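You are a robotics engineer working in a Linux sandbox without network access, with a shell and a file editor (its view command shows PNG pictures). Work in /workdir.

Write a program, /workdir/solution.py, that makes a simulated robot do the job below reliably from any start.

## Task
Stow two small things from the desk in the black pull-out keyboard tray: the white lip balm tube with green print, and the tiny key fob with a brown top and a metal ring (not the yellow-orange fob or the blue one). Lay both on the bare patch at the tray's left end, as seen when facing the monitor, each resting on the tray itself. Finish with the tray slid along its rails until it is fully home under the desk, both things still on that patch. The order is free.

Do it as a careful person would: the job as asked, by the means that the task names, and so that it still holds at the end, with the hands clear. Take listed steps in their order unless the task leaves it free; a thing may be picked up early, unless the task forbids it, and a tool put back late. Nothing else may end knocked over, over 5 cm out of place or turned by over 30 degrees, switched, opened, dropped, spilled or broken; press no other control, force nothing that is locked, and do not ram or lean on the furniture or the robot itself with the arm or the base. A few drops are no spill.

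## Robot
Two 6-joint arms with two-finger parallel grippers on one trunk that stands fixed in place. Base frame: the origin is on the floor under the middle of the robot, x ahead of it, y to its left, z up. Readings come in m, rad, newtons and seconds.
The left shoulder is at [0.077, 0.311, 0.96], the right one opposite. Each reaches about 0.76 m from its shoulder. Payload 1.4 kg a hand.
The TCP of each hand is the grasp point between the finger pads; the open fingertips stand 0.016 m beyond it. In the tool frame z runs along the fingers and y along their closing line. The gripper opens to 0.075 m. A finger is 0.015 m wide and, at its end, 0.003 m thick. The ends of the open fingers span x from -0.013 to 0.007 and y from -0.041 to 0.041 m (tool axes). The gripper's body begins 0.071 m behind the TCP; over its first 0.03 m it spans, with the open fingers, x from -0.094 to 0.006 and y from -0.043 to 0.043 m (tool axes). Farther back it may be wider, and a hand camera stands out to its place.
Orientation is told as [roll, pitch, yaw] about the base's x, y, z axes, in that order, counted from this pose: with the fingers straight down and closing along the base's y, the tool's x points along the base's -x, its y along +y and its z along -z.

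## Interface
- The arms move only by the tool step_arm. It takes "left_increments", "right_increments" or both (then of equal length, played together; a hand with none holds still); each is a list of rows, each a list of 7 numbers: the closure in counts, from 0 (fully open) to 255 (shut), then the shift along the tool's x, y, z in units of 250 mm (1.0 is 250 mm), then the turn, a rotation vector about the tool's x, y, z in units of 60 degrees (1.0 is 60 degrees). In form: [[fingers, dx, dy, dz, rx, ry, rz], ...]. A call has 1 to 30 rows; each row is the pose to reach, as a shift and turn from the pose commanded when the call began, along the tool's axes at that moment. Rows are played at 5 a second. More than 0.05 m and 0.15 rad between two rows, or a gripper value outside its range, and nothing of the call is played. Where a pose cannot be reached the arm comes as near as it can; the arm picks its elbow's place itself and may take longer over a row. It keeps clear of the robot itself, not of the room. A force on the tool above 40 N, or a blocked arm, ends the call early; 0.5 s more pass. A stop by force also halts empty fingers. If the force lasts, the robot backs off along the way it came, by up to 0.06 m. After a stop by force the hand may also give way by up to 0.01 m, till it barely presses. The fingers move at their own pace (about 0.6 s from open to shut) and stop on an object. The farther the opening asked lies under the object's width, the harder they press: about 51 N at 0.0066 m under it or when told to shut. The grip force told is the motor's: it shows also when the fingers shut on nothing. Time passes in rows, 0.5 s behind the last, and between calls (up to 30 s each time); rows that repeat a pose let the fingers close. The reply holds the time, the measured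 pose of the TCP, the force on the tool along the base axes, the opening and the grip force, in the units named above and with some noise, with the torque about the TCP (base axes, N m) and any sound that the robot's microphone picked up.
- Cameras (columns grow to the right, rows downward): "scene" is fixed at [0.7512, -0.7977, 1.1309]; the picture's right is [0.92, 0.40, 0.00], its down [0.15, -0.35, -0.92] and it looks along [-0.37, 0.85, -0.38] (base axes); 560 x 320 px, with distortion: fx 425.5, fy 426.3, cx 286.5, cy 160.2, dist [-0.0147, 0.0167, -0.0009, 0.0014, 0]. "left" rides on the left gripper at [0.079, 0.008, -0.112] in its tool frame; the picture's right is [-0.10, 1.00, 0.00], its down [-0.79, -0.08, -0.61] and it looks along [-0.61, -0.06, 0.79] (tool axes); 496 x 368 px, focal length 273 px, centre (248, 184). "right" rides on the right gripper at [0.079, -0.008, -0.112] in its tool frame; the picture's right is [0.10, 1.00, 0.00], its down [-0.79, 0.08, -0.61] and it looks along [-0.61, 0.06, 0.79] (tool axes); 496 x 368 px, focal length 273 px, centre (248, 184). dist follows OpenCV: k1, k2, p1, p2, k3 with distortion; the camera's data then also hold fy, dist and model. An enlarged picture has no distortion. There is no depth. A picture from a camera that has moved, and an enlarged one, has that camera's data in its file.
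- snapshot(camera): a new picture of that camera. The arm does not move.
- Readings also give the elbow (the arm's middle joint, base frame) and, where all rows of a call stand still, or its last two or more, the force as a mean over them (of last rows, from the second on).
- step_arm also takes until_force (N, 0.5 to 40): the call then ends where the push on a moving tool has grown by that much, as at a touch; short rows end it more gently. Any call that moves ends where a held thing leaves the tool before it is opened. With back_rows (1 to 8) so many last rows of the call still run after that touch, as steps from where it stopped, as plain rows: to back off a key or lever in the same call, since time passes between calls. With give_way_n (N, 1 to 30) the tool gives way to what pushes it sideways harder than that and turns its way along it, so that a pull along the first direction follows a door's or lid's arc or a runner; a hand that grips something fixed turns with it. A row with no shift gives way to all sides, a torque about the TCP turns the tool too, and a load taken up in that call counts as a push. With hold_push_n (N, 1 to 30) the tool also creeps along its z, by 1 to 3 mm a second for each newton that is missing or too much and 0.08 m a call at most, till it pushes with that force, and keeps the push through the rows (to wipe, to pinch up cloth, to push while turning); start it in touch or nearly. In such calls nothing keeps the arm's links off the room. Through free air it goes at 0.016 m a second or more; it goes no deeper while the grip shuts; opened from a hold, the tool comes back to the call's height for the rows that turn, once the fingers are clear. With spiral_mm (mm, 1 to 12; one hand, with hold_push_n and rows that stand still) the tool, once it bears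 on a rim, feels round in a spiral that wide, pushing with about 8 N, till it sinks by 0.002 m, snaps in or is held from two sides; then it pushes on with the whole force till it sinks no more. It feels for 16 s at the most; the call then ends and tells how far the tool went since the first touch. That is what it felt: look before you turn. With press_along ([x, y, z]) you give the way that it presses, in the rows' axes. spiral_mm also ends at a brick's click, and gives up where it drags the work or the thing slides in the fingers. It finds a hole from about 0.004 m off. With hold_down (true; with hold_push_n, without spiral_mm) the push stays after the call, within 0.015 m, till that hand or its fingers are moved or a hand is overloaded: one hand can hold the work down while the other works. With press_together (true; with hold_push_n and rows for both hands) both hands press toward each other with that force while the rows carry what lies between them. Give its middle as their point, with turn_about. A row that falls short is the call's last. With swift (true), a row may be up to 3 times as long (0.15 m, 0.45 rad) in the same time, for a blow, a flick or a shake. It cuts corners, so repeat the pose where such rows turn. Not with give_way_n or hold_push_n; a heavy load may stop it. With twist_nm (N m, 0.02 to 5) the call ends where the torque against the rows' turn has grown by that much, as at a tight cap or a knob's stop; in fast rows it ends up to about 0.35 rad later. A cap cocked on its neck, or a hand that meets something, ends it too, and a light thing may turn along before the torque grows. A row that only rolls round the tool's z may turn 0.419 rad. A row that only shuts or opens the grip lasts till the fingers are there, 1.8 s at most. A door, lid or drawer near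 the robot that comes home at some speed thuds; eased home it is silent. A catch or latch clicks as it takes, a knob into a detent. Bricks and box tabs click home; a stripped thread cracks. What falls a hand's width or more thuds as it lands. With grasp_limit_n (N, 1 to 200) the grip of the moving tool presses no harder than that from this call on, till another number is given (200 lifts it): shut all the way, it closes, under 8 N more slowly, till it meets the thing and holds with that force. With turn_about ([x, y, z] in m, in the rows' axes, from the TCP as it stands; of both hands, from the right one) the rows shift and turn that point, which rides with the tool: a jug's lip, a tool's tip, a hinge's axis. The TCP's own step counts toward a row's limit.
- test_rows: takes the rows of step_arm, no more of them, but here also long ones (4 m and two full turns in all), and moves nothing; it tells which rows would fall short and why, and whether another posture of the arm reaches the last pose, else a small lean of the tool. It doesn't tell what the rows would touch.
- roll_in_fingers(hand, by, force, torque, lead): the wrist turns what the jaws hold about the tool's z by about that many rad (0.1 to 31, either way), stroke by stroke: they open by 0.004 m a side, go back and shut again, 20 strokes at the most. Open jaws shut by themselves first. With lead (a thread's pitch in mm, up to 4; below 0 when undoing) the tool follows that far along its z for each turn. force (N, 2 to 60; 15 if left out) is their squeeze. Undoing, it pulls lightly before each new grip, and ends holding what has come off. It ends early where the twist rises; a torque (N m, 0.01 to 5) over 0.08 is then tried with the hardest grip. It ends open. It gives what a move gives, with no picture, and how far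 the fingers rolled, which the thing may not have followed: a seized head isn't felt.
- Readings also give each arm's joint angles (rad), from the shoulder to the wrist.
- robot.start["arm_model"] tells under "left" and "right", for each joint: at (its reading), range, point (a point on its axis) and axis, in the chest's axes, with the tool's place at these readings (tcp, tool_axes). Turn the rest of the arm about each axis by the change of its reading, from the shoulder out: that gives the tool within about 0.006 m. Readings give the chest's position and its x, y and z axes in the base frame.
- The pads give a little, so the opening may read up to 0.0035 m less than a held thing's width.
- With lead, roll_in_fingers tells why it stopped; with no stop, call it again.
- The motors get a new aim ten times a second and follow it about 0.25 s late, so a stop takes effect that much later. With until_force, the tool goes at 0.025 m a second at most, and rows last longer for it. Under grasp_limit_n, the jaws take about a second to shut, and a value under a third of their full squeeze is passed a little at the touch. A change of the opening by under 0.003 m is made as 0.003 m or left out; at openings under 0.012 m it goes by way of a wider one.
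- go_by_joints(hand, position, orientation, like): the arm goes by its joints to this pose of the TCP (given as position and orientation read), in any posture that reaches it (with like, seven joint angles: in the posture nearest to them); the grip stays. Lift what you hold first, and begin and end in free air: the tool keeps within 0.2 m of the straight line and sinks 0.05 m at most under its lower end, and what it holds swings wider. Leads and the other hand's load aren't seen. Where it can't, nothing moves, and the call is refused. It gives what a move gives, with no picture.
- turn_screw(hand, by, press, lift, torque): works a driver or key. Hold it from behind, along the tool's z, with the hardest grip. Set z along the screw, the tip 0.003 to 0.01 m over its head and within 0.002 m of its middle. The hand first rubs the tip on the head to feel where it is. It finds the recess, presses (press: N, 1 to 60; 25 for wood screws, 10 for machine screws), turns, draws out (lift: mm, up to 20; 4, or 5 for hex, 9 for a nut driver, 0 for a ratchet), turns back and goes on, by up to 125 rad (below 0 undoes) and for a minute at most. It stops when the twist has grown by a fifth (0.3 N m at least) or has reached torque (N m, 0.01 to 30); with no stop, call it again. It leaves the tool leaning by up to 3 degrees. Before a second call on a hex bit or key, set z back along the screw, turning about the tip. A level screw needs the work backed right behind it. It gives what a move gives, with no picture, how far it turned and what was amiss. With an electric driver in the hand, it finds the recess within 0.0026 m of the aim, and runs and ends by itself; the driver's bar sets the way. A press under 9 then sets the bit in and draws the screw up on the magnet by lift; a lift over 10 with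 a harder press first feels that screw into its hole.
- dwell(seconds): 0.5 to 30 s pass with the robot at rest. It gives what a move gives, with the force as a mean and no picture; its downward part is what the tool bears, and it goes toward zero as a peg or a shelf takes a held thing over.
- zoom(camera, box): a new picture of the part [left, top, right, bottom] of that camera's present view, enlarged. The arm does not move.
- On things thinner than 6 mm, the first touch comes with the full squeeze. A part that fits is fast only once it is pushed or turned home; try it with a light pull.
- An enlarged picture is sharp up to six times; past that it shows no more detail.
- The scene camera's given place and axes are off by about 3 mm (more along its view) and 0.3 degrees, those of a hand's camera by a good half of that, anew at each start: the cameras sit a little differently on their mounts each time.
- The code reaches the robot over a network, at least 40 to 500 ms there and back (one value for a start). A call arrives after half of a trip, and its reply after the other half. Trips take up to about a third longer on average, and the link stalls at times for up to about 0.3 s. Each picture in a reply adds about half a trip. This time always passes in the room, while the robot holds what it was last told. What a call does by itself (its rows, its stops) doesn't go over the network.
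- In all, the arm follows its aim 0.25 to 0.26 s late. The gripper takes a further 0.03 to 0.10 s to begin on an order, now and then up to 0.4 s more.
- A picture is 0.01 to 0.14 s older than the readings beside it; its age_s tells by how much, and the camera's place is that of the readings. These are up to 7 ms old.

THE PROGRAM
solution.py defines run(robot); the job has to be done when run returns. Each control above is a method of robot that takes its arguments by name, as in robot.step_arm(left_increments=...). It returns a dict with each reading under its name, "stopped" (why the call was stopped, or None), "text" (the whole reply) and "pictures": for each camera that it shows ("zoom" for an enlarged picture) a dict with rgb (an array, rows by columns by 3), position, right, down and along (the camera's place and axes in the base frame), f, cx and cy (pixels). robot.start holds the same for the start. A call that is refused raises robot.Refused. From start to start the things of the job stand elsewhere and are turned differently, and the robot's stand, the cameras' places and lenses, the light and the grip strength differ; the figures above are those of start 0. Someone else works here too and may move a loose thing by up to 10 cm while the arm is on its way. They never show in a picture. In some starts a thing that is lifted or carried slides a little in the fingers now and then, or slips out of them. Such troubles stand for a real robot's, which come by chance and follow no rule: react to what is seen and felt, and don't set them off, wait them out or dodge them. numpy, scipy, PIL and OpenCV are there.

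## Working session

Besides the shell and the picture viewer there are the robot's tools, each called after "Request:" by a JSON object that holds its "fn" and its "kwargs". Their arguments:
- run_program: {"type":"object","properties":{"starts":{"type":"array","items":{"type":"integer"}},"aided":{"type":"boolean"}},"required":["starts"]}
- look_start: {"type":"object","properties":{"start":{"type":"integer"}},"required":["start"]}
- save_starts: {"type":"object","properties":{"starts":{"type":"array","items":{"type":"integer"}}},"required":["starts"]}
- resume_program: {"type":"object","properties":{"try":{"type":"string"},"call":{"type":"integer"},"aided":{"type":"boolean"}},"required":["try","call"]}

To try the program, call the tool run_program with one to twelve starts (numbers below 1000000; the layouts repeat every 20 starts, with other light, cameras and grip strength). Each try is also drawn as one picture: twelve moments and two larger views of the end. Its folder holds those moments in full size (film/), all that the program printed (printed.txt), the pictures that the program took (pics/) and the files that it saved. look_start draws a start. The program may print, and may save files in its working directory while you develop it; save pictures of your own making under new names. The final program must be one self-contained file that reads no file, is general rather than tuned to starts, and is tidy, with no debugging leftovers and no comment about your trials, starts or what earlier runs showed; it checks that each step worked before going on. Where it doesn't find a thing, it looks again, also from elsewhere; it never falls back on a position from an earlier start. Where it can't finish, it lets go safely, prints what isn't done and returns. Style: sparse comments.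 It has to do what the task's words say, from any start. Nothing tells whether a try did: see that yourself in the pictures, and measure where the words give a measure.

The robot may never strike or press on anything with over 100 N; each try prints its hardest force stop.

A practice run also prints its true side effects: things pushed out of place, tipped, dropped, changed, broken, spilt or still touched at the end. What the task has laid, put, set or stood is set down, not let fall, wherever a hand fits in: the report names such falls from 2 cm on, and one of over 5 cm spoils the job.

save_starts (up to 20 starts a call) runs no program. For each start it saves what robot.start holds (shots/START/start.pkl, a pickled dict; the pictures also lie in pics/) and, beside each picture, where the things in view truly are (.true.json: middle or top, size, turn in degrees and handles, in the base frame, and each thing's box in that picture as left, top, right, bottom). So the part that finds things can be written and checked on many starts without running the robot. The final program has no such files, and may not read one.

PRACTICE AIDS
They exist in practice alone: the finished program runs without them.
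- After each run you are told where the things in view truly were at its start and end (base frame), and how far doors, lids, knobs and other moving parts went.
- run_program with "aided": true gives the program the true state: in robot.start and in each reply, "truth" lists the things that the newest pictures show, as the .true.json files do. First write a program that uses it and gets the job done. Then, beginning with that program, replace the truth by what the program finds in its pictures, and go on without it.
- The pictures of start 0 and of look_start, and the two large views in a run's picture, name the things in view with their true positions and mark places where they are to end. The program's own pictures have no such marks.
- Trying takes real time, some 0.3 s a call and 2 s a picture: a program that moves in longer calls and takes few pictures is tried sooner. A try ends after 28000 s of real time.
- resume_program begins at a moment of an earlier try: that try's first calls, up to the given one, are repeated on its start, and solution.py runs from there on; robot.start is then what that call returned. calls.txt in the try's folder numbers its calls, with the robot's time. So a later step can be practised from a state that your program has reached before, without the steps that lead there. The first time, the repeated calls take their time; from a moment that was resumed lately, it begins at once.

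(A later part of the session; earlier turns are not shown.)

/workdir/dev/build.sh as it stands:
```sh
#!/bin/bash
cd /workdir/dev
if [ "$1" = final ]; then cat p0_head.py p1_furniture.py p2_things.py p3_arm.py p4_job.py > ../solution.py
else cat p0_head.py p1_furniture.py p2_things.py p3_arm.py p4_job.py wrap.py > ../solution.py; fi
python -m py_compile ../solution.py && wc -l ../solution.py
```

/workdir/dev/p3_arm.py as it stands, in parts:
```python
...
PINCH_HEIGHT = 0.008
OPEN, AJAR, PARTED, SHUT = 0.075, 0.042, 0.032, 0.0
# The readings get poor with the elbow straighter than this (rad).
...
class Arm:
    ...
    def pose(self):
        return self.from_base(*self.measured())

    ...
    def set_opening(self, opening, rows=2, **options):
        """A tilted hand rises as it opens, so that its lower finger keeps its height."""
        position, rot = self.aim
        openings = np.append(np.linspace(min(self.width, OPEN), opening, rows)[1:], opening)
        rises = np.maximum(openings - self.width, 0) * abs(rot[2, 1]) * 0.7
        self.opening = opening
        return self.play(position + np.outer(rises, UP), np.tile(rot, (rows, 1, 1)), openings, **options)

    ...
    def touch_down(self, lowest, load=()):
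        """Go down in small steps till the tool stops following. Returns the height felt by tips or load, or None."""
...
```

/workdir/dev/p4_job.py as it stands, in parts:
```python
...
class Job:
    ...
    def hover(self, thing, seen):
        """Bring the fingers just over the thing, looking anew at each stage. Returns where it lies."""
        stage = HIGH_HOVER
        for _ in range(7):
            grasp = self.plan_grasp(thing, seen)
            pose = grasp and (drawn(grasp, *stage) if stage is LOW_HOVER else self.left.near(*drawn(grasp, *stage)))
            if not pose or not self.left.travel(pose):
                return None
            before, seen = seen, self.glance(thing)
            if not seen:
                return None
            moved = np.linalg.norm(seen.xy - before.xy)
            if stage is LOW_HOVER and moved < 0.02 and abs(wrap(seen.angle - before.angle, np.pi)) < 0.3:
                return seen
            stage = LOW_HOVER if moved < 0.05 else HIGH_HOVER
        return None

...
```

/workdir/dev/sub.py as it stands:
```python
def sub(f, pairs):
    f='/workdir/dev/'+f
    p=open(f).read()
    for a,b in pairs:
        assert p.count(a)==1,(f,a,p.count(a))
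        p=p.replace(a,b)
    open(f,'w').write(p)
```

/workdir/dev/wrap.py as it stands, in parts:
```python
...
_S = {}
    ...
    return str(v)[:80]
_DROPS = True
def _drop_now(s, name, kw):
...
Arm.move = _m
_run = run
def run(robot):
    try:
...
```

```bash
cd /workdir; grep -v "  push \[" runs/014_start0/trace.txt | cut -c1-260 | sed -n 1,110p
```

```text
[1 t4.2] travel([ 0.0417 -0.3686  0.97  ](45,-0,-0)) -> True @[ 0.0415 -0.3691  0.9668](45,-1,0) d[0. 1. 3.] F[1. 3. 1.] w0.075
[1 t4.2] withdraw_right() -> None
[4 t17.7] travel([-0.03  -0.11   0.635](91,5,16)) -> True @[-0.0269 -0.1078  0.6397](92,5,17) d[-3. -2. -5.] F[-12.   3.   4.] w0.075 cpu1.4
find_tray [ 0.0085 -0.0137] (0.9508812427520752, np.float64(-0.04613421348522743), np.float64(-0.14260087621174988), np.float64(0.03490658503988659))
[5 t17.7] locate_tray() -> None cpu1.6
[6 t19.2] set_opening(0.042) -> True @[-0.0353 -0.0943  0.6395](92,5,17) d[-3. -2. -5.] F[-8.  1.  2.] w0.042 |fob [-0.3459  0.1533  0.712 ] yaw 12 tilt 3
[7 t23.1] travel([-0.2   0.04  0.85](70,15,-0)) -> True @[-0.1976  0.0391  0.8454](70,15,0) d[-2.  1.  5.] F[ 5.  0. -0.] w0.042
[8 t23.1] spot(lip balm, view) -> S(-0.1625 0.1390 93 lv0.7070 sc0.95 su1.00) |fob [-0.3594  0.1624  0.72  ] yaw 12 tilt 3 |balm [-0.1689  0.1427  0.715 ] yaw 92 tilt 90
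[8 t23.1] spot(key fob, view) -> S(-0.3525 0.1432 19 lv0.7070 sc0.84 su0.17) |fob [-0.3594  0.1624  0.72  ] yaw 12 tilt 3 |balm [-0.1689  0.1427  0.715 ] yaw 92 tilt 90
[8 t23.1] search(lip balm) -> S(-0.1625 0.1390 93 lv0.7070 sc0.95 su1.00)
[9 t25.6] travel([-0.1619  0.1287  0.8039](93,12,0)) -> True @[-0.1605  0.1289  0.8069](93,12,0) d[-1. -0. -3.] F[-6. -2.  0.] w0.042
[10 t25.6] spot(lip balm, view) -> S(-0.1624 0.1410 93 lv0.7070 sc0.98 su1.00) |fob [-0.3594  0.1624  0.72  ] yaw 12 tilt 3 |balm [-0.1689  0.1427  0.715 ] yaw 92 tilt 90
[11 t27.3] travel([-0.1623  0.1385  0.7587](93,12,0)) -> True @[-0.1593  0.1393  0.7649](93,13,1) d[-3. -1. -6.] F[-3. -1.  3.] w0.042
[12 t27.3] spot(lip balm, view) -> S(-0.1639 0.1420 93 lv0.7070 sc0.98 su1.00) |fob [-0.3594  0.1624  0.72  ] yaw 12 tilt 3 |balm [-0.1689  0.1427  0.715 ] yaw 92 tilt 90
[12 t27.3] hover(lip balm, S(-0.1625 0.1390 93 lv0.7070 sc0.95 su1.00)) -> S(-0.1639 0.1420 93 lv0.7070 sc0.98 su1.00)
[14 t29.7] settle([-0.1639  0.142   0.737 ](93,12,-0)) -> True @[-0.1642  0.1417  0.7369](93,12,0) d[-4. -1. -6.] F[-6. -2.  2.] w0.042
[25 t38.7] touch_down(0.695) -> 0.7100699318003845 @[-0.1647  0.1418  0.7174](92,12,-0) d[-3. -1. -0.] F[ 4.  0. -1.] w0.042 |fob [-0.3594  0.1624  0.72  ] yaw 12 tilt 3 |balm [-0.1689  0.1427  0.715 ] yaw 92 tilt 90
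[26 t38.7] straddle(lip balm, S(-0.1639 0.1420 93 lv0.7070 sc0.98 su1.00)) -> S(-0.1655 0.1417 93 lv0.7101 sc0.98 su1.00) |fob [-0.3594  0.1624  0.72  ] yaw 12 tilt 3 |balm [-0.1689  0.1427  0.715 ] yaw 92 tilt 90
[27 t41.3] set_opening(0.0) -> True @[-0.1669  0.1409  0.7168](92,12,-1) d[-1. -0.  0.] F[ 1. -0.  0.] w0.0153 |fob [-0.3594  0.1624  0.72  ] yaw 12 tilt 3 |balm [-0.1705  0.1428  0.715 ] yaw 90 tilt 90
[27 t41.3] pick(lip balm) -> (array([[-0.9789, -0.    , -0.2045],
       [-0.0004,  1.    ,  0.002 ],
        cpu1.2
[27 t41.3] plan_place(lip balm) -> [-0.0287 -0.0399  0.576 ](90,12,20)
[29 t45.6] travel([-0.015  0.108  0.772](91,12,24), (-0.39, -0.02, 0.108, 0.3, 0.7669999999999999, 0.7969999999999999)) -> True @[-0.0179  0.1108  0.7758](91,12,24) d[ 3. -3. -4.] F[-9. -1.  1.] w0.0153
   !! dev drop at [-0.0312 -0.0433  0.6697]
[31 t52.8] carry([-0.0287 -0.0399  0.576 ](90,12,20)) -> False
[32 t54.6] set_opening(0.032) -> True @[-0.0304 -0.04    0.6589](90,12,19) d[ 3. -0.  9.] F[ 5. -0. -2.] w0.0322 |fob [-0.3459  0.1533  0.712 ] yaw 12 tilt 3 |balm [-0.0396 -0.0369  0.576 ] yaw 84 tilt 90
[33 t56.2] let_go() -> None |fob [-0.3459  0.1533  0.712 ] yaw 12 tilt 3 |balm [-0.0396 -0.0369  0.576 ] yaw 84 tilt 90
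[34 t58.0] travel([-0.04 -0.13  0.68](91,5,16)) -> True @[-0.0382 -0.1267  0.6822](92,5,17) d[-2. -3. -2.] F[-8.  2.  2.] w0.0322
[35 t58.0] spot(lip balm, view) -> S(-0.0325 -0.0515 85 lv0.5730 sc0.74 su1.00) |fob [-0.3459  0.1533  0.712 ] yaw 12 tilt 3 |balm [-0.0396 -0.0369  0.576 ] yaw 84 tilt 90
[35 t58.0] search(lip balm) -> S(-0.0325 -0.0515 85 lv0.5730 sc0.74 su1.00)
[36 t59.2] set_opening(0.042) -> True @[-0.0377 -0.127   0.6824](92,5,17) d[-2. -3. -0.] F[-5.  1.  0.] w0.0423 |fob [-0.3459  0.1533  0.712 ] yaw 12 tilt 3 |balm [-0.0396 -0.0369  0.576 ] yaw 84 tilt 90
[36 t59.2] search(key fob) -> S(-0.3525 0.1432 19 lv0.7070 sc0.84 su0.17)
[37 t64.7] travel([-0.3687  0.1376  0.802 ](19,20,-0)) -> True @[-0.3673  0.1383  0.7984](20,20,-0) d[-1. -1.  4.] F[ 4.  0. -0.] w0.0423
[38 t64.7] spot(key fob, view) -> S(-0.3523 0.1601 12 lv0.7070 sc0.93 su0.15) |fob [-0.3594  0.1624  0.72  ] yaw 12 tilt 3
[39 t66.3] travel([-0.3563  0.1593  0.7583](12,20,-0)) -> True @[-0.36    0.1569  0.7551](13,20,-1) d[4. 2. 3.] F[-4. -4.  4.] w0.0423
[40 t66.3] spot(key fob, view) -> S(-0.3536 0.1607 16 lv0.7070 sc0.92 su0.09) |fob [-0.3594  0.1624  0.72  ] yaw 12 tilt 3
[40 t66.3] hover(key fob, S(-0.3525 0.1432 19 lv0.7070 sc0.84 su0.17)) -> S(-0.3536 0.1607 16 lv0.7070 sc0.92 su0.09)
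[42 t68.6] settle([-0.3536  0.1607  0.737 ](16,20,0)) -> True @[-0.3528  0.1611  0.7369](16,20,-0) d[3. 3. 3.] F[-2. -1.  2.] w0.0423
[54 t78.2] touch_down(0.695) -> 0.7087119975839277 @[-0.3505  0.1638  0.7168](17,21,0) d[ 0.  0. -0.] F[ 0. -2.  3.] w0.0423 |fob [-0.3594  0.1624  0.72  ] yaw 12 tilt 3
[58 t82.0] settle([-0.3566  0.1601  0.7278](16,20,0)) -> True @[-0.357   0.1599  0.7273](16,20,-0) d[-1. -0.  1.] F[0. 1. 1.] w0.0423
[67 t89.4] touch_down(0.6967119975839277) -> 0.7086125084220508 @[-0.3575  0.1588  0.7167](16,20,-0) d[-0.  1.  0.] F[-0.  1.  6.] w0.0423 |fob [-0.3594  0.1624  0.72  ] yaw 12 tilt 3
[68 t89.4] straddle(key fob, S(-0.3536 0.1607 16 lv0.7070 sc0.92 su0.09)) -> S(-0.3580 0.1599 15 lv0.7086 sc0.68 su0.09) |fob [-0.3594  0.1624  0.72  ] yaw 12 tilt 3
[69 t92.1] set_opening(0.0) -> True @[-0.3562  0.16    0.7167](16,20,-0) d[-2. -0. -0.] F[-2. -1.  2.] w0.0144 |fob [-0.3594  0.1624  0.72  ] yaw 14 tilt 3
[69 t92.1] pick(key fob) -> (array([[-0.939 , -0.    , -0.3438],
       [ 0.    ,  1.    ,  0.    ],
       
[69 t92.1] plan_place(key fob) -> [ 0.0071 -0.041   0.576 ](0,40,-0) cpu2.0
[71 t100.0] travel([-0.015  0.108  0.772](0,40,-0), (-0.39, -0.02, 0.108, 0.3, 0.7669999999999999, 0.7969999999999999)) -> True @[-0.0155  0.1114  0.7747](0,40,-0) d[ 1. -3. -3.] F[-7. -2.  1.] w0.014
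[74 t106.0] settle([ 0.0071 -0.041   0.61  ](0,40,-0), 0.003) -> True @[ 0.0071 -0.0407  0.6103](0,40,0) d[ 1. -1. -2.] F[-4.  0.  2.] w0.014
[74 t106.0] carry([ 0.0071 -0.041   0.576 ](0,40,-0)) -> True
[84 t114.3] touch_down(0.5559999999999999) -> 0.5832135298718454 @[ 0.0146 -0.0412  0.5937](0,42,0) d[-6. -1. -0.] F[ 3.  0. -1.] w0.014 |fob [ 0.0106 -0.0297  0.583 ] yaw -1 tilt 18 |balm [-0.0396 -0.0369  0.576 ] yaw 84 tilt 90
[85 t116.1] set_opening(0.032) -> True @[ 0.0074 -0.0401  0.5883](-0,40,-0) d[ 1. -2.  5.] F[ 1. -1. -1.] w0.032 |fob [ 0.0127 -0.0304  0.581 ] yaw -2 tilt 3 |balm [-0.0396 -0.0369  0.576 ] yaw 84 tilt 90
[86 t117.7] let_go() -> None |fob [ 0.0127 -0.0304  0.581 ] yaw -2 tilt 3 |balm [-0.0396 -0.0369  0.576 ] yaw 84 tilt 90
[87 t117.7] spot(key fob, view) -> S(0.0140 -0.0436 1 lv0.5832 sc0.87 su0.08) |fob [ 0.0127 -0.0304  0.581 ] yaw -2 tilt 3 |balm [-0.0396 -0.0369  0.576 ] yaw 84 tilt 90
[87 t117.7] check(key fob) -> None |fob [ 0.0127 -0.0304  0.581 ] yaw -2 tilt 3 |balm [-0.0396 -0.0369  0.576 ] yaw 84 tilt 90
[88 t119.1] set_opening(0.042) -> True @[ 0.005  -0.0405  0.63  ](-0,40,-0) d[ 4. -1. 11.] F[ 3.  0. -3.] w0.042 |fob [ 0.0127 -0.0304  0.581 ] yaw -2 tilt 3 |balm [-0.0396 -0.0369  0.576 ] yaw 84 tilt 90
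[88 t119.1] search(lip balm) -> S(-0.0325 -0.0515 85 lv0.5730 sc0.74 su1.00)
[89 t124.7] travel([-0.0504 -0.0596  0.667 ](85,12,20)) -> True @[-0.0521 -0.0576  0.6562](84,12,20) d[ 2. -2. 11.] F[ 6.  0. -3.] w0.042
[90 t124.7] spot(lip balm, view) -> S(-0.0339 -0.0507 87 lv0.5832 sc0.89 su1.00) |fob [ 0.0127 -0.0304  0.581 ] yaw -2 tilt 3 |balm [-0.0396 -0.0369  0.576 ] yaw 84 tilt 90
[91 t126.1] travel([-0.0381 -0.0528  0.6342](87,12,20)) -> True @[-0.0361 -0.0536  0.6366](86,12,21) d[-2.  1. -2.] F[-3. -0.  0.] w0.042
[92 t126.1] spot(lip balm, view) -> S(-0.0351 -0.0491 87 lv0.5832 sc0.89 su1.00) |fob [ 0.0127 -0.0304  0.581 ] yaw -2 tilt 3 |balm [-0.0396 -0.0369  0.576 ] yaw 84 tilt 90
[92 t126.1] hover(lip balm, S(-0.0325 -0.0515 85 lv0.5730 sc0.74 su1.00)) -> S(-0.0351 -0.0491 87 lv0.5832 sc0.89 su1.00)
[94 t128.1] settle([-0.0351 -0.0491  0.6132](87,12,20)) -> True @[-0.0339 -0.0485  0.6146](87,12,20) d[-2. -0. -3.] F[-3.  0.  2.] w0.042
[106 t138.1] touch_down(0.5712135298718454) -> 0.5764896078058501 @[-0.0329 -0.0496  0.5904](86,12,20) d[-3.  1. -0.] F[-1.  0.  2.] w0.0419 |fob [ 0.0127 -0.0304  0.581 ] yaw -2 tilt 3 |balm [-0.0396 -0.0369  0.576 ] yaw 84 tilt 90
[107 t138.1] straddle(lip balm, S(-0.0351 -0.0491 87 lv0.5832 sc0.89 su1.00)) -> S(-0.0334 -0.0437 86 lv0.5765 sc0.91 su1.00) |fob [ 0.0127 -0.0304  0.581 ] yaw -2 tilt 3 |balm [-0.0396 -0.0369  0.576 ] yaw 84 tilt 90
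[108 t140.7] set_opening(0.0) -> True @[-0.0359 -0.049   0.5889](86,12,19) d[0. 0. 1.] F[-4. -0.  2.] w0.0151 |fob [ 0.0127 -0.0304  0.581 ] yaw -2 tilt 3 |balm [-0.0396 -0.0376  0.577 ] yaw 78 tilt 90
[108 t140.7] pick(lip balm) -> (array([[-0.9774, -0.    , -0.2114],
       [ 0.0715,  0.9411, -0.3306],
       
[108 t140.7] plan_place(lip balm) -> [-0.026  -0.0388  0.576 ](90,12,20)
   !! dev drop at [-0.0454 -0.0498  0.6189]
[109 t145.3] carry([-0.026  -0.0388  0.576 ](90,12,20)) -> False
[110 t147.1] set_opening(0.032) -> True @[-0.0405 -0.0479  0.6145](86,12,18) d[-2.  1.  2.] F[ 5. -1. -4.] w0.032 |fob [ 0.0127 -0.0304  0.581 ] yaw -2 tilt 3 |balm [-0.0272 -0.0383  0.576 ] yaw 81 tilt 90
[111 t148.7] let_go() -> None |fob [ 0.0127 -0.0304  0.581 ] yaw -2 tilt 3 |balm [-0.0272 -0.0383  0.576 ] yaw 81 tilt 90
[112 t150.4] travel([-0.04 -0.13  0.68](91,5,16)) -> True @[-0.0325 -0.1283  0.6923](91,5,17) d[ -8.  -2. -12.] F[-8.  2.  2.] w0.032
[113 t150.4] spot(lip balm, view) -> S(-0.0225 -0.0595 81 lv0.5832 sc0.83 su1.00) |fob [ 0.0127 -0.0304  0.581 ] yaw -2 tilt 3 |balm [-0.0272 -0.0383  0.576 ] yaw 81 tilt 90
[113 t150.4] search(lip balm) -> S(-0.0225 -0.0595 81 lv0.5832 sc0.83 su1.00)
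[114 t151.6] set_opening(0.042) -> True @[-0.0327 -0.1283  0.6928](91,5,17) d[ -7.  -2. -11.] F[-6.  2.  2.] w0.042 |fob [ 0.0127 -0.0304  0.581 ] yaw -2 tilt 3 |balm [-0.0272 -0.0383  0.576 ] yaw 81 tilt 90
[114 t151.6] search(lip balm) -> S(-0.0225 -0.0595 81 lv0.5832 sc0.83 su1.00)
[115 t153.2] travel([-0.0408 -0.0667  0.6772](81,12,20)) -> True @[-0.0397 -0.0688  0.6775](82,12,20) d[-1.  2. -0.] F[ 6. -1. -2.] w0.042
[116 t153.2] spot(lip balm, view) -> S(-0.0209 -0.0509 82 lv0.5832 sc0.89 su1.00) |fob [ 0.0127 -0.0304  0.581 ] yaw -2 tilt 3 |balm [-0.0272 -0.0383  0.576 ] yaw 81 tilt 90
[117 t154.6] travel([-0.0252 -0.0527  0.6342](82,12,20)) -> True @[-0.0186 -0.0538  0.6475](83,12,21) d[ -7.   1. -13.] F[-10.   1.   4.] w0.042
[118 t154.6] spot(lip balm, view) -> S(-0.0224 -0.0507 82 lv0.5832 sc0.88 su1.00) |fob [ 0.0127 -0.0304  0.581 ] yaw -2 tilt 3 |balm [-0.0272 -0.0383  0.576 ] yaw 81 tilt 90
[118 t154.6] hover(lip balm, S(-0.0225 -0.0595 81 lv0.5832 sc0.83 su1.00)) -> S(-0.0224 -0.0507 82 lv0.5832 sc0.88 su1.00)
[121 t157.7] settle([-0.0224 -0.0507  0.6132](82,12,20)) -> True @[-0.0212 -0.0509  0.6131](82,12,20) d[-10.   2. -15.] F[-4.  0.  2.] w0.042
[132 t167.1] touch_down(0.5712135298718454) -> 0.5776337226419169 @[-0.026  -0.0503  0.5914](82,12,19) d[-5.  1. -0.] F[ 7. -1. -5.] w0.042 |fob [ 0.0127 -0.0304  0.581 ] yaw -2 tilt 3 |balm [-0.0272 -0.0383  0.576 ] yaw 81 tilt 90
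[133 t167.1] straddle(lip balm, S(-0.0224 -0.0507 82 lv0.5832 sc0.88 su1.00)) -> S(-0.0193 -0.0452 82 lv0.5776 sc0.82 su1.00) |fob [ 0.0127 -0.0304  0.581 ] yaw -2 tilt 3 |balm [-0.0272 -0.0383  0.576 ] yaw 81 tilt 90
[134 t169.8] set_opening(0.0) -> True @[-0.0285 -0.05    0.5905](82,12,19) d[-3.  1.  0.] F[ 7. -1.  0.] w0.0155 |fob [ 0.0127 -0.0304  0.581 ] yaw -2 tilt 3 |balm [-0.0322 -0.0379  0.576 ] yaw 75 tilt 90
[134 t169.8] pick(lip balm) -> (array([[-0.9782, -0.    , -0.2075],
       [ 0.068 ,  0.9447, -0.3207],
       
[134 t169.8] plan_place(lip balm) -> [-0.0261 -0.039   0.576 ](90,12,20)
   !! 135 ['stopped in row 5 (left hand): the held thing left the tool; the commanded pose is now the measured one']
[135 t172.8] carry([-0.0261 -0.039   0.576 ](90,12,20)) -> False
[136 t174.6] set_opening(0.032) -> True @[-0.034  -0.0495  0.6357](81,12,18) d[ 4. -0.  9.] F[ 3. -0. -3.] w0.0321 |fob [ 0.0127 -0.0304  0.581 ] yaw -2 tilt 3 |balm [-0.0175 -0.0476  0.576 ] yaw 67 tilt 89
[137 t176.2] let_go() -> None |fob [ 0.0127 -0.0304  0.581 ] yaw -2 tilt 3 |balm [-0.0175 -0.0476  0.576 ] yaw 67 tilt 89
[138 t177.8] travel([-0.04 -0.13  0.68](91,5,16)) -> True @[-0.036  -0.128   0.6853](91,5,17) d[-4. -2. -5.] F[ 2.  0. -0.] w0.0321
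[139 t177.8] spot(lip balm, view) -> S(-0.0120 -0.0675 66 lv0.5832 sc0.90 su1.00) |fob [ 0.0127 -0.0304  0.581 ] yaw -2 tilt 3 |balm [-0.0175 -0.0476  0.576 ] yaw 67 tilt 89
[139 t177.8] search(lip balm) -> S(-0.0120 -0.0675 66 lv0.5832 sc0.90 su1.00)
[140 t179.0] set_opening(0.042) -> True @[-0.0366 -0.1278  0.685 ](92,5,17) d[-3. -2. -3.] F[-3.  1.  1.] w0.0421 |fob [ 0.0127 -0.0304  0.581 ] yaw -2 tilt 3 |balm [-0.0175 -0.0476  0.576 ] yaw 67 tilt 89
[140 t179.0] search(key fob) -> S(0.0140 -0.0436 1 lv0.5832 sc0.87 su0.08)
[141 t185.3] travel([-0.0182 -0.0444  0.6695](1,40,-0)) -> True @[-0.0222 -0.0445  0.6606](2,39,-0) d[4. 0. 9.] F[ 6. -1. -3.] w0.0421
[142 t185.3] spot(key fob, view) -> S(0.0232 -0.0419 5 lv0.5832 sc0.67 su0.08) |fob [ 0.0127 -0.0304  0.581 ] yaw -2 tilt 3 |balm [-0.0175 -0.0476  0.576 ] yaw 67 tilt 89
[143 t186.8] travel([ 0.0149 -0.0426  0.6318](5,44,-0)) -> True @[ 0.0171 -0.0444  0.6383](4,44,0) d[-2.  2. -6.] F[-2. -0.  3.] w0.0421
[144 t186.8] spot(key fob, view) -> S(0.0207 -0.0418 1 lv0.5832 sc0.64 su0.08) |fob [ 0.0127 -0.0304  0.581 ] yaw -2 tilt 3 |balm [-0.0175 -0.0476  0.576 ] yaw 67 tilt 89
[144 t186.8] hover(key fob, S(0.0140 -0.0436 1 lv0.5832 sc0.87 su0.08)) -> S(0.0207 -0.0418 1 lv0.5832 sc0.64 su0.08)
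[146 t189.4] settle([ 0.0207 -0.0418  0.6132](1,44,-0)) -> True @[ 0.0199 -0.041   0.613 ](0,44,-0) d[-2.  1. -7.] F[-6.  1.  4.] w0.0421
[157 t198.4] touch_down(0.5712135298718454) -> 0.5801529930544197 @[ 0.023  -0.0405  0.5894](0,45,-0) d[-5.  1. -0.] F[ 8. -1. -4.] w0.0421 |fob [ 0.0127 -0.0304  0.581 ] yaw -2 tilt 3 |balm [-0.0175 -0.0476  0.576 ] yaw 67 tilt 89
[158 t198.4] straddle(key fob, S(0.0207 -0.0418 1 lv0.5832 sc0.64 su0.08)) -> S(0.0207 -0.0418 1 lv0.5832 sc0.64 su0.08) |fob [ 0.0127 -0.0304  0.581 ] yaw -2 tilt 3 |balm [-0.0175 -0.0476  0.576 ] yaw 67 tilt 89
```

```bash
cd /workdir; grep -v "  push \[" runs/014_start0/trace.txt | cut -c1-230 | sed -n 111,200p | grep -E "touch_down|check|pick|plan_place|!!|undist|aside|Done|push"; echo ------; grep -v "  push \[" runs/014_start2/trace.txt | cut -c1-230 | grep -vE "travel.*True|settle.*True|set_opening\(0.04" | tail -42
```

```text
[159 t200.9] pick(key fob) -> (array([[-0.7102, -0.    , -0.704 ],
[159 t200.9] plan_place(key fob) -> [-0.0121  0.0016  0.576 ](40,44,-0) cpu1.1
[175 t219.2] touch_down(0.5559999999999999) -> 0.5790686302701727 @[-0.0075  0.0012  0.5884](41,45,1) d[-6. -1. -0.] F[ 7. -0. -5.] w0.014 |fob [-0.0157  0.0105  0.581 ] yaw 39 tilt 6 |balm [-0.0227 -0.0453  0.576 ] yaw 65 tilt 90
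[178 t222.6] check(key fob) -> None |fob [-0.0172  0.0133  0.581 ] yaw 37 tilt 3 |balm [-0.0227 -0.0453  0.576 ] yaw 65 tilt 90
[198 t249.9] touch_down(0.5559999999999999) -> 0.5705413165892573 @[ 0.0247 -0.0951  0.5797](90,46,0) d[-5. -2.  0.] F[ 2.  1. -4.] w0.0 |fob [-0.0172  0.0133  0.581 ] yaw 37 tilt 3 |balm [-0.0227 -0.0453  0.576 ] yaw 65 tilt 90
   aside lip balm S(0.0016 -0.0625 66 lv0.5680 sc0.77 su1.00)
   aside key fob S(0.0014 -0.0024 43 lv0.5680 sc0.99 su0.17)
[203 t256.3] undisturbed() -> True |fob [-0.0023  0.0099  0.573 ] yaw 37 tilt 3 |balm [-0.0227 -0.0453  0.576 ] yaw 65 tilt 90
[234 t314.7] push(<function Job.plan_push.<locals>.<lambda> at 0x7f21b46a3f60>, 0.5655413165892573) -> True
Done: the key fob and the lip balm lie on the patch, and the tray is home.
------
[35 t61.8] search(lip balm) -> S(-0.0407 0.0655 -91 lv0.5730 sc0.94 su1.00)
[36 t63.6] search(key fob) -> S(-0.1964 0.2649 29 lv0.7070 sc0.85 su0.17)
[38 t67.3] spot(key fob, view) -> S(-0.1995 0.2676 31 lv0.7070 sc0.93 su0.17) |fob [-0.206   0.2625  0.72  ] yaw 31 tilt 3
[40 t69.4] spot(key fob, view) -> S(-0.2008 0.2667 29 lv0.7070 sc0.94 su0.09) |fob [-0.206   0.2625  0.72  ] yaw 31 tilt 3 |balm [-0.0567  0.0749  0.576 ] yaw -90 tilt 90
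[40 t69.4] hover(key fob, S(-0.1964 0.2649 29 lv0.7070 sc0.85 su0.17)) -> S(-0.2008 0.2667 29 lv0.7070 sc0.94 su0.09)
[53 t83.2] touch_down(0.695) -> 0.7098532292714073 @[-0.1985  0.2677  0.718 ](28,20,-0) d[-1.  2. -0.] F[-1. -0. -3.] w0.042 |fob [-0.206   0.2625  0.72  ] yaw 31 tilt 3 |balm [-0.0567  0.0749  0.576 ] yaw -90 tilt 90
[64 t95.2] touch_down(0.6978532292714072) -> 0.7099536738590814 @[-0.2052  0.2631  0.718 ](28,20,0) d[-3. -1. -0.] F[ 2.  1. -2.] w0.042 |fob [-0.206   0.2625  0.72  ] yaw 31 tilt 3 |balm [-0.0567  0.0749  0.576 ] yaw -90 tilt 90
[65 t95.2] straddle(key fob, S(-0.2008 0.2667 29 lv0.7070 sc0.94 su0.09)) -> S(-0.2047 0.2634 31 lv0.7100 sc0.84 su0.09) |fob [-0.206   0.2625  0.72  ] yaw 31 tilt 3 |balm [-0.0567  0.0749  0.576 ] yaw -90 tilt 90
[66 t99.0] set_opening(0.0) -> True @[-0.2083  0.2612  0.7178](29,19,0) d[-0.  1. -0.] F[4. 2. 0.] w0.0145 |fob [-0.2074  0.2624  0.72  ] yaw 29 tilt 3 |balm [-0.0567  0.0749  0.576 ] yaw -90 tilt 90
[66 t99.0] pick(key fob) -> (array([[-0.9397,  0.    , -0.342 ],
       [ 0.001 ,  1.    , -0.0028],
       
[66 t99.0] plan_place(key fob) -> [ 0.0085 -0.041   0.576 ](0,20,-0) cpu1.9
[71 t113.0] carry([ 0.0085 -0.041   0.576 ](0,20,-0)) -> True
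[84 t127.2] touch_down(0.5559999999999999) -> 0.5751987011382528 @[ 0.0098 -0.0411  0.5833](0,20,0) d[-2.  1. -0.] F[ 8. -1. -4.] w0.0145 |fob [ 0.0067 -0.0301  0.581 ] yaw 0 tilt 3
[85 t129.7] set_opening(0.032) -> True @[ 0.0098 -0.0397  0.5832](-0,20,-0) d[-2. -0. -0.] F[-2. -0.  1.] w0.0325 |fob [ 0.0067 -0.0287  0.581 ] yaw 0 tilt 3
[86 t131.4] let_go() -> None |fob [ 0.0067 -0.0287  0.581 ] yaw 0 tilt 3
[87 t131.4] spot(key fob, view) -> S(0.0167 -0.0412 1 lv0.5752 sc0.91 su0.13) |fob [ 0.0067 -0.0287  0.581 ] yaw 0 tilt 3
[87 t131.4] check(key fob) -> None |fob [ 0.0067 -0.0287  0.581 ] yaw 0 tilt 3
[88 t133.1] search(lip balm) -> S(-0.0407 0.0655 -91 lv0.5730 sc0.94 su1.00)
[88 t133.1] hover(lip balm, S(-0.0407 0.0655 -91 lv0.5730 sc0.94 su1.00)) -> None
[88 t133.1] pick(lip balm) -> None
[89 t135.1] let_go() -> None |fob [ 0.0067 -0.0287  0.581 ] yaw 0 tilt 3
[91 t141.4] spot(lip balm, view) -> None |fob [ 0.0067 -0.0287  0.581 ] yaw 0 tilt 3
[93 t143.7] spot(lip balm, view) -> S(-0.0476 0.0532 -91 lv0.5752 sc0.94 su1.00) |fob [ 0.0067 -0.0287  0.581 ] yaw 0 tilt 3
[93 t143.7] search(lip balm) -> S(-0.0476 0.0532 -91 lv0.5752 sc0.94 su1.00)
[93 t143.7] search(lip balm) -> S(-0.0476 0.0532 -91 lv0.5752 sc0.94 su1.00)
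[93 t143.7] hover(lip balm, S(-0.0476 0.0532 -91 lv0.5752 sc0.94 su1.00)) -> None
[93 t143.7] pick(lip balm) -> None
[94 t146.1] let_go() -> None |fob [ 0.0067 -0.0287  0.581 ] yaw 0 tilt 3
[96 t147.9] spot(lip balm, view) -> None |fob [ 0.0067 -0.0287  0.581 ] yaw 0 tilt 3
[98 t150.3] spot(lip balm, view) -> S(-0.0479 0.0532 -91 lv0.5752 sc0.92 su1.00) |fob [ 0.0067 -0.0287  0.581 ] yaw 0 tilt 3
[98 t150.3] search(lip balm) -> S(-0.0479 0.0532 -91 lv0.5752 sc0.92 su1.00)
[101 t166.2] set_opening(0.0) -> True @[ 0.1263 -0.3096  0.9705](45,0,0) d[ 0. -0. -1.] F[-0. -0.  0.] w0.0 |fob [ 0.0067 -0.0287  0.581 ] yaw 0 tilt 3 |balm [-0.0567  0.0749  0.576 ] yaw -90 tilt 90
[119 t191.2] touch_down(0.5559999999999999) -> 0.5725197641960176 @[ 0.0254 -0.0985  0.5817](99,46,-0) d[-0.  1.  1.] F[-0. -2. -4.] w0.0 |fob [ 0.0067 -0.0287  0.581 ] yaw 0 tilt 3
[120 t192.7] feel_tray() -> 0.5675197641960176 cpu1.4
   aside lip balm S(-0.0332 0.0581 -92 lv0.5680 sc0.85 su1.00)
   aside key fob S(0.0338 -0.0460 6 lv0.5680 sc0.85 su0.11)
[123 t198.5] undisturbed() -> True |fob [ 0.0174 -0.0406  0.573 ] yaw 0 tilt 3
   !! 151 ['heard: thud']
[153 t261.4] push(<function Job.plan_push.<locals>.<lambda> at 0x7f4cc0323ba0>, 0.5675197641960176) -> True
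Done: the key fob and the lip balm lie on the patch, and the tray is home.
```

```bash
cd /workdir/dev; cat > /tmp/e.py <<'EOF'
from sub import sub
sub('p4_job.py', [("""        if not seen:
            return None
        pinch, rot = arm.pose
        axes =""", """        if not seen:
            return None
        if abs(arm.pose[1][2, 1]) > 0.15:  # a tilted hand gets lower once its fingers are nearly shut
            arm.set_opening(SNUG)
            arm.touch_down(seen.level - 0.012)
        pinch, rot = arm.pose
        axes =""")])
sub('p3_arm.py', [("OPEN, AJAR, PARTED, SHUT = 0.075, 0.042, 0.032, 0.0", "OPEN, AJAR, PARTED, SNUG, SHUT = 0.075, 0.042, 0.032, 0.024, 0.0")])
sub('wrap.py', [("_DROPS = True", "_DROPS = False\n_REPICK = True"),
("_run = run\n", """_check = Job.check
def _c(self, thing):
    _check(self, thing)
    if _REPICK and thing.name == "lip balm" and not _S.get("re"):
        _S["re"] = True; self.laid.remove(thing)
Job.check = _c
_run = run
""")])
EOF
PYTHONPATH=. python /tmp/e.py && ./build.sh
```

```text
1220 ../solution.py
```

Request:
{"fn": "run_program", "kwargs": {"starts": [0,5,10,14], "aided": true}}

```text
start 0: the program ran to its end; ended at 269 s after 198 calls; force stops 1, the hardest at 40 N; side effects: none; picture: runs/015_start0/film.png
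truly, at the start (base frame, m): lip balm middle [0.467, 0.099, 0.715], turned -45.0 degrees; keyboard tray top [0.487, -0.119, 0.568], turned -45.0 degrees; brown key fob middle [0.345, 0.227, 0.712], turned 57.0 degrees; keyboard tray middle [0.714, -0.284, 0.558], slid to 0.24 (shut 0.0, open 0.24); microphone boom wing knob middle [0.494, 0.462, 0.979], turned to 0.0 degrees (shut 0.0, open 90.0); microphone boom swivel middle [0.514, 0.441, 0.977], turned to -0.0 degrees (shut 0.0, open 60.0); microphone boom middle [0.542, 0.457, 1.003], turned to -0.0 degrees (shut 0.0, open 35.0); lip balm cap middle [0.448, 0.079, 0.715], turned -45.0 degrees; brown key fob's button middle [0.342, 0.243, 0.72], slid to -0.0 (shut 0.0, open 0.004); microphone stand middle [0.536, 0.456, 0.834], turned -45.0 degrees; left ctrl key middle [0.497, -0.217, 0.593], slid to -0.0 (shut 0.0, open 0.004); left clamp knob middle [0.513, 0.021, 0.637], turned to 0.0 degrees (shut 0.0, open 90.0); left shift key middle [0.517, -0.211, 0.594], slid to -0.0 (shut 0.0, open 0.004); caps lock key middle [0.527, -0.194, 0.595], slid to -0.0 (shut 0.0, open 0.004); Tab key middle [0.539, -0.179, 0.597], slid to -0.0 (shut 0.0, open 0.004); system key middle [0.514, -0.234, 0.593], slid to -0.0 (shut 0.0, open 0.004)
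truly, at the end (base frame, m): lip balm middle [0.619, 0.053, 0.576], turned -53.0 degrees; brown key fob middle [0.634, 0.002, 0.573], turned 44.0 degrees; keyboard tray middle [0.883, -0.114, 0.558], slid to -0.0 (shut 0.0, open 0.24); left clamp knob middle [0.513, 0.021, 0.637], turned to 0.0 degrees (shut 0.0, open 90.0); left ctrl key middle [0.666, -0.048, 0.593], slid to -0.0 (shut 0.0, open 0.004); system key middle [0.683, -0.064, 0.593], slid to -0.0 (shut 0.0, open 0.004); left Alt key middle [0.7, -0.081, 0.593], slid to -0.0 (shut 0.0, open 0.004); lip balm cap middle [0.598, 0.036, 0.576], turned -53.0 degrees; left shift key middle [0.687, -0.041, 0.594], slid to -0.0 (shut 0.0, open 0.004); brown key fob's button middle [0.636, 0.018, 0.581], slid to -0.0 (shut 0.0, open 0.004); Z key middle [0.708, -0.063, 0.594], slid to -0.0 (shut 0.0, open 0.004); X key middle [0.722, -0.076, 0.594], slid to -0.0 (shut 0.0, open 0.004); caps lock key middle [0.697, -0.024, 0.595], slid to -0.0 (shut 0.0, open 0.004); C key middle [0.735, -0.09, 0.594], slid to -0.0 (shut 0.0, open 0.004); space key middle [0.75, -0.132, 0.593], slid to -0.0 (shut 0.0, open 0.004); A key middle [0.715, -0.043, 0.595], slid to -0.0 (shut 0.0, open 0.004)
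truly, parts that move: keyboard tray slides from 0 (shut) to 240 (open) mm: 240 at the start, -0 to 240 on the way, -0 at the end; microphone boom wing knob turns from 0 (shut) to 90 (open) degrees: 0 at the start, 0 to 0 on the way, 0 at the end; microphone boom swivel turns from 0 (shut) to 60 (open) degrees: -0 at the start, -0 to -0 on the way, -0 at the end; microphone boom turns from 0 (shut) to 35 (open) degrees: -0 at the start, -0 to -0 on the way, -0 at the end; brown key fob's button slides from 0 (shut) to 4 (open) mm: -0 at the start, -0 to -0 on the way, -0 at the end; left ctrl key slides from 0 (shut) to 4 (open) mm: -0 at the start, -0 to -0 on the way, -0 at the end; left clamp knob turns from 0 (shut) to 90 (open) degrees: 0 at the start, 0 to 0 on the way, 0 at the end; left shift key slides from 0 (shut) to 4 (open) mm: -0 at the start, -0 to -0 on the way, -0 at the end
   !! 196 ['stopped in row 7 (right hand): the force on the tool passed its limit at 40 N (the readings are fr
Done: the key fob and the lip balm lie on the patch, and the tray is home.
true origin in final frame [0.0001 0.0097 0.568 ]

start 5: the program ran to its end; ended at 212 s after 165 calls; force stops 0; side effects: brown key fob was let fall 3 cm into its place; picture: runs/015_start5/film.png
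truly, at the start (base frame, m): lip balm middle [0.467, 0.099, 0.715], turned -45.0 degrees; keyboard tray top [0.487, -0.119, 0.568], turned -45.0 degrees; brown key fob middle [0.429, 0.144, 0.712], turned -171.0 degrees; keyboard tray middle [0.714, -0.284, 0.558], slid to 0.24 (shut 0.0, open 0.24); brown key fob's button middle [0.419, 0.132, 0.72], slid to -0.0 (shut 0.0, open 0.004); lip balm cap middle [0.448, 0.079, 0.715], turned -45.0 degrees; white remote's on button middle [0.609, 0.177, 0.723], slid to -0.0 (shut 0.0, open 0.001); white remote's cooler button middle [0.623, 0.163, 0.723], slid to -0.0 (shut 0.0, open 0.001); left clamp knob middle [0.513, 0.021, 0.637], turned to 0.0 degrees (shut 0.0, open 90.0); white remote's warmer button middle [0.629, 0.18, 0.723], slid to -0.0 (shut 0.0, open 0.001); white remote's mode button middle [0.643, 0.166, 0.723], slid to -0.0 (shut 0.0, open 0.001); white remote control middle [0.659, 0.161, 0.715], turned 72.0 degrees; left ctrl key middle [0.497, -0.217, 0.593], slid to -0.0 (shut 0.0, open 0.004); left shift key middle [0.517, -0.211, 0.594], slid to -0.0 (shut 0.0, open 0.004); caps lock key middle [0.527, -0.194, 0.595], slid to -0.0 (shut 0.0, open 0.004); Tab key middle [0.539, -0.179, 0.597], slid to -0.0 (shut 0.0, open 0.004)
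truly, at the end (base frame, m): lip balm middle [0.453, -0.122, 0.576], turned -57.0 degrees; keyboard tray top [0.487, -0.119, 0.568], turned -45.0 degrees; brown key fob middle [0.481, 0.067, 0.714], turned -74.0 degrees; keyboard tray middle [0.714, -0.284, 0.558], slid to 0.24 (shut 0.0, open 0.24); brown key fob's button middle [0.471, 0.053, 0.713], slid to -0.0 (shut 0.0, open 0.004); left clamp knob middle [0.513, 0.021, 0.637], turned to 0.0 degrees (shut 0.0, open 90.0); white remote's on button middle [0.609, 0.177, 0.723], slid to -0.0 (shut 0.0, open 0.001); white remote control middle [0.659, 0.161, 0.715], turned 72.0 degrees; escape key middle [0.567, -0.145, 0.6], slid to -0.0 (shut 0.0, open 0.004); tick key middle [0.549, -0.162, 0.598], slid to -0.0 (shut 0.0, open 0.004); lip balm cap middle [0.43, -0.137, 0.576], turned -57.0 degrees; Tab key middle [0.539, -0.179, 0.597], slid to -0.0 (shut 0.0, open 0.004); 1 key middle [0.563, -0.176, 0.598], slid to -0.0 (shut 0.0, open 0.004); F1 key middle [0.593, -0.172, 0.6], slid to -0.0 (shut 0.0, open 0.004); caps lock key middle [0.527, -0.194, 0.595], slid to -0.0 (shut 0.0, open 0.004); 2 key middle [0.576, -0.189, 0.598], slid to -0.0 (shut 0.0, open 0.004)
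truly, parts that move: keyboard tray slides from 0 (shut) to 240 (open) mm: 240 at the start, 240 to 240 on the way, 240 at the end; brown key fob's button slides from 0 (shut) to 4 (open) mm: -0 at the start, -0 to -0 on the way, -0 at the end; white remote's on button slides from 0 (shut) to 1 (open) mm: -0 at the start, -0 to -0 on the way, -0 at the end; white remote's cooler button slides from 0 (shut) to 1 (open) mm: -0 at the start, -0 to -0 on the way, -0 at the end; left clamp knob turns from 0 (shut) to 90 (open) degrees: 0 at the start, 0 to 0 on the way, 0 at the end; white remote's warmer button slides from 0 (shut) to 1 (open) mm: -0 at the start, -0 to -0 on the way, -0 at the end; white remote's mode button slides from 0 (shut) to 1 (open) mm: -0 at the start, -0 to -0 on the way, -0 at the end; left ctrl key slides from 0 (shut) to 4 (open) mm: -0 at the start, -0 to -0 on the way, -0 at the end
[136 t178.5] pick(key fob) -> None
[144 t187.4] hover(key fob, S(-0.1180 0.1308 61 lv0.7070 sc0.81 su0.03)) -> None
[144 t187.4] pick(key fob) -> None
[152 t196.1] hover(key fob, S(-0.1177 0.1310 59 lv0.7070 sc0.79 su0.01)) -> None
[152 t196.1] pick(key fob) -> None
[160 t204.9] hover(key fob, S(-0.1180 0.1308 61 lv0.7070 sc0.79 su0.04)) -> None
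[160 t204.9] pick(key fob) -> None
Not done (too many tries at the key fob): the key fob isn't stowed, the tray isn't home.
true origin in final frame [-0.0122  0.0213  0.568 ]

start 10: the program ran to its end; ended at 268 s after 195 calls; force stops 0; side effects: none; picture: runs/015_start10/film.png
truly, at the start (base frame, m): lip balm middle [0.396, 0.169, 0.715], turned -45.0 degrees; keyboard tray top [0.416, -0.048, 0.568], turned -45.0 degrees; brown key fob middle [0.436, 0.284, 0.712], turned 82.0 degrees; keyboard tray middle [0.643, -0.213, 0.558], slid to 0.24 (shut 0.0, open 0.24); lip balm cap middle [0.378, 0.15, 0.715], turned -45.0 degrees; brown key fob's button middle [0.428, 0.297, 0.72], slid to -0.0 (shut 0.0, open 0.004); white remote's on button middle [0.538, 0.248, 0.723], slid to -0.0 (shut 0.0, open 0.001); white remote's cooler button middle [0.552, 0.234, 0.723], slid to -0.0 (shut 0.0, open 0.001); white remote's warmer button middle [0.558, 0.251, 0.723], slid to -0.0 (shut 0.0, open 0.001); white remote's mode button middle [0.572, 0.237, 0.723], slid to -0.0 (shut 0.0, open 0.001); left clamp knob middle [0.442, 0.091, 0.637], turned to 0.0 degrees (shut 0.0, open 90.0); white remote control middle [0.588, 0.232, 0.715], turned 72.0 degrees; left ctrl key middle [0.426, -0.146, 0.593], slid to -0.0 (shut 0.0, open 0.004); left shift key middle [0.446, -0.14, 0.594], slid to -0.0 (shut 0.0, open 0.004); caps lock key middle [0.456, -0.123, 0.595], slid to -0.0 (shut 0.0, open 0.004); system key middle [0.443, -0.163, 0.593], slid to -0.0 (shut 0.0, open 0.004)
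truly, at the end (base frame, m): lip balm middle [0.537, 0.126, 0.576], turned -44.0 degrees; brown key fob middle [0.559, 0.08, 0.573], turned 45.0 degrees; keyboard tray middle [0.813, -0.044, 0.558], slid to -0.0 (shut 0.0, open 0.24); left Alt key middle [0.629, -0.011, 0.593], slid to -0.0 (shut 0.0, open 0.004); system key middle [0.612, 0.006, 0.593], slid to -0.0 (shut 0.0, open 0.004); space key middle [0.679, -0.061, 0.593], slid to -0.0 (shut 0.0, open 0.004); left ctrl key middle [0.596, 0.023, 0.593], slid to -0.0 (shut 0.0, open 0.004); X key middle [0.651, -0.006, 0.594], slid to -0.0 (shut 0.0, open 0.004); C key middle [0.664, -0.019, 0.594], slid to -0.0 (shut 0.0, open 0.004); Z key middle [0.638, 0.008, 0.594], slid to -0.0 (shut 0.0, open 0.004); V key middle [0.678, -0.033, 0.594], slid to -0.0 (shut 0.0, open 0.004); B key middle [0.691, -0.046, 0.594], slid to -0.0 (shut 0.0, open 0.004); left shift key middle [0.616, 0.03, 0.594], slid to -0.0 (shut 0.0, open 0.004); N key middle [0.704, -0.06, 0.594], slid to -0.0 (shut 0.0, open 0.004); right Alt key middle [0.729, -0.112, 0.593], slid to -0.0 (shut 0.0, open 0.004); M key middle [0.718, -0.073, 0.594], slid to -0.0 (shut 0.0, open 0.004)
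truly, parts that move: keyboard tray slides from 0 (shut) to 240 (open) mm: 240 at the start, -0 to 240 on the way, -0 at the end; brown key fob's button slides from 0 (shut) to 4 (open) mm: -0 at the start, -0 to -0 on the way, -0 at the end; white remote's on button slides from 0 (shut) to 1 (open) mm: -0 at the start, -0 to -0 on the way, -0 at the end; white remote's cooler button slides from 0 (shut) to 1 (open) mm: -0 at the start, -0 to -0 on the way, -0 at the end; white remote's warmer button slides from 0 (shut) to 1 (open) mm: -0 at the start, -0 to -0 on the way, -0 at the end; white remote's mode button slides from 0 (shut) to 1 (open) mm: -0 at the start, -0 to -0 on the way, -0 at the end; left clamp knob turns from 0 (shut) to 90 (open) degrees: 0 at the start, 0 to 0 on the way, 0 at the end; left ctrl key slides from 0 (shut) to 4 (open) mm: -0 at the start, -0 to -0 on the way, -0 at the end
Done: the key fob and the lip balm lie on the patch, and the tray is home.
true origin in final frame [ 0.0145 -0.0076  0.568 ]

start 14: the program ran to its end; ended at 328 s after 202 calls; force stops 0; side effects: none; picture: runs/015_start14/film.png
truly, at the start (base frame, m): lip balm middle [0.467, 0.099, 0.715], turned -45.0 degrees; keyboard tray top [0.487, -0.119, 0.568], turned -45.0 degrees; brown key fob middle [0.416, 0.157, 0.712], turned -26.0 degrees; keyboard tray middle [0.714, -0.284, 0.558], slid to 0.24 (shut 0.0, open 0.24); brown key fob's button middle [0.431, 0.161, 0.72], slid to -0.0 (shut 0.0, open 0.004); lip balm cap middle [0.448, 0.079, 0.715], turned -45.0 degrees; microphone boom swivel middle [0.514, 0.441, 0.977], turned to -0.0 degrees (shut 0.0, open 60.0); white remote's on button middle [0.609, 0.177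, 0.723], slid to -0.0 (shut 0.0, open 0.001); microphone boom wing knob middle [0.494, 0.462, 0.979], turned to 0.0 degrees (shut 0.0, open 90.0); white remote's cooler button middle [0.623, 0.163, 0.723], slid to -0.0 (shut 0.0, open 0.001); microphone boom middle [0.542, 0.457, 1.003], turned to -0.0 degrees (shut 0.0, open 35.0); left ctrl key middle [0.497, -0.217, 0.593], slid to -0.0 (shut 0.0, open 0.004); left shift key middle [0.517, -0.211, 0.594], slid to -0.0 (shut 0.0, open 0.004); caps lock key middle [0.527, -0.194, 0.595], slid to -0.0 (shut 0.0, open 0.004); left clamp knob middle [0.513, 0.021, 0.637], turned to 0.0 degrees (shut 0.0, open 90.0); system key middle [0.514, -0.234, 0.593], slid to -0.0 (shut 0.0, open 0.004)
truly, at the end (base frame, m): lip balm middle [0.611, 0.049, 0.576], turned 124.0 degrees; keyboard tray top [0.656, 0.051, 0.568], turned -45.0 degrees; brown key fob middle [0.646, 0.024, 0.573], turned -165.0 degrees; keyboard tray middle [0.883, -0.114, 0.558], slid to 0.0 (shut 0.0, open 0.24); left clamp knob middle [0.513, 0.021, 0.637], turned to 0.0 degrees (shut 0.0, open 90.0); left ctrl key middle [0.666, -0.048, 0.593], slid to -0.0 (shut 0.0, open 0.004); system key middle [0.683, -0.064, 0.593], slid to -0.0 (shut 0.0, open 0.004); left Alt key middle [0.7, -0.081, 0.593], slid to -0.0 (shut 0.0, open 0.004); lip balm cap middle [0.589, 0.034, 0.576], turned 124.0 degrees; left shift key middle [0.687, -0.041, 0.594], slid to -0.0 (shut 0.0, open 0.004); brown key fob's button middle [0.637, 0.011, 0.581], slid to -0.0 (shut 0.0, open 0.004); Z key middle [0.708, -0.063, 0.594], slid to -0.0 (shut 0.0, open 0.004); X key middle [0.722, -0.076, 0.594], slid to -0.0 (shut 0.0, open 0.004); space key middle [0.75, -0.132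, 0.593], slid to -0.0 (shut 0.0, open 0.004); C key middle [0.735, -0.09, 0.594], slid to -0.0 (shut 0.0, open 0.004); caps lock key middle [0.697, -0.024, 0.595], slid to -0.0 (shut 0.0, open 0.004)
truly, parts that move: keyboard tray slides from 0 (shut) to 240 (open) mm: 240 at the start, -0 to 240 on the way, 0 at the end; brown key fob's button slides from 0 (shut) to 4 (open) mm: -0 at the start, -0 to -0 on the way, -0 at the end; microphone boom swivel turns from 0 (shut) to 60 (open) degrees: -0 at the start, -0 to -0 on the way, -0 at the end; white remote's on button slides from 0 (shut) to 1 (open) mm: -0 at the start, -0 to -0 on the way, -0 at the end; microphone boom wing knob turns from 0 (shut) to 90 (open) degrees: 0 at the start, 0 to 0 on the way, 0 at the end; white remote's cooler button slides from 0 (shut) to 1 (open) mm: -0 at the start, -0 to -0 on the way, -0 at the end; microphone boom turns from 0 (shut) to 35 (open) degrees: -0 at the start, -0 to -0 on the way, -0 at the end; left ctrl key slides from 0 (shut) to 4 (open) mm: -0 at the start, -0 to -0 on the way, -0 at the end
Done: the key fob and the lip balm lie on the patch, and the tray is home.
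true origin in final frame [ 0.0083 -0.002   0.568 ]
```

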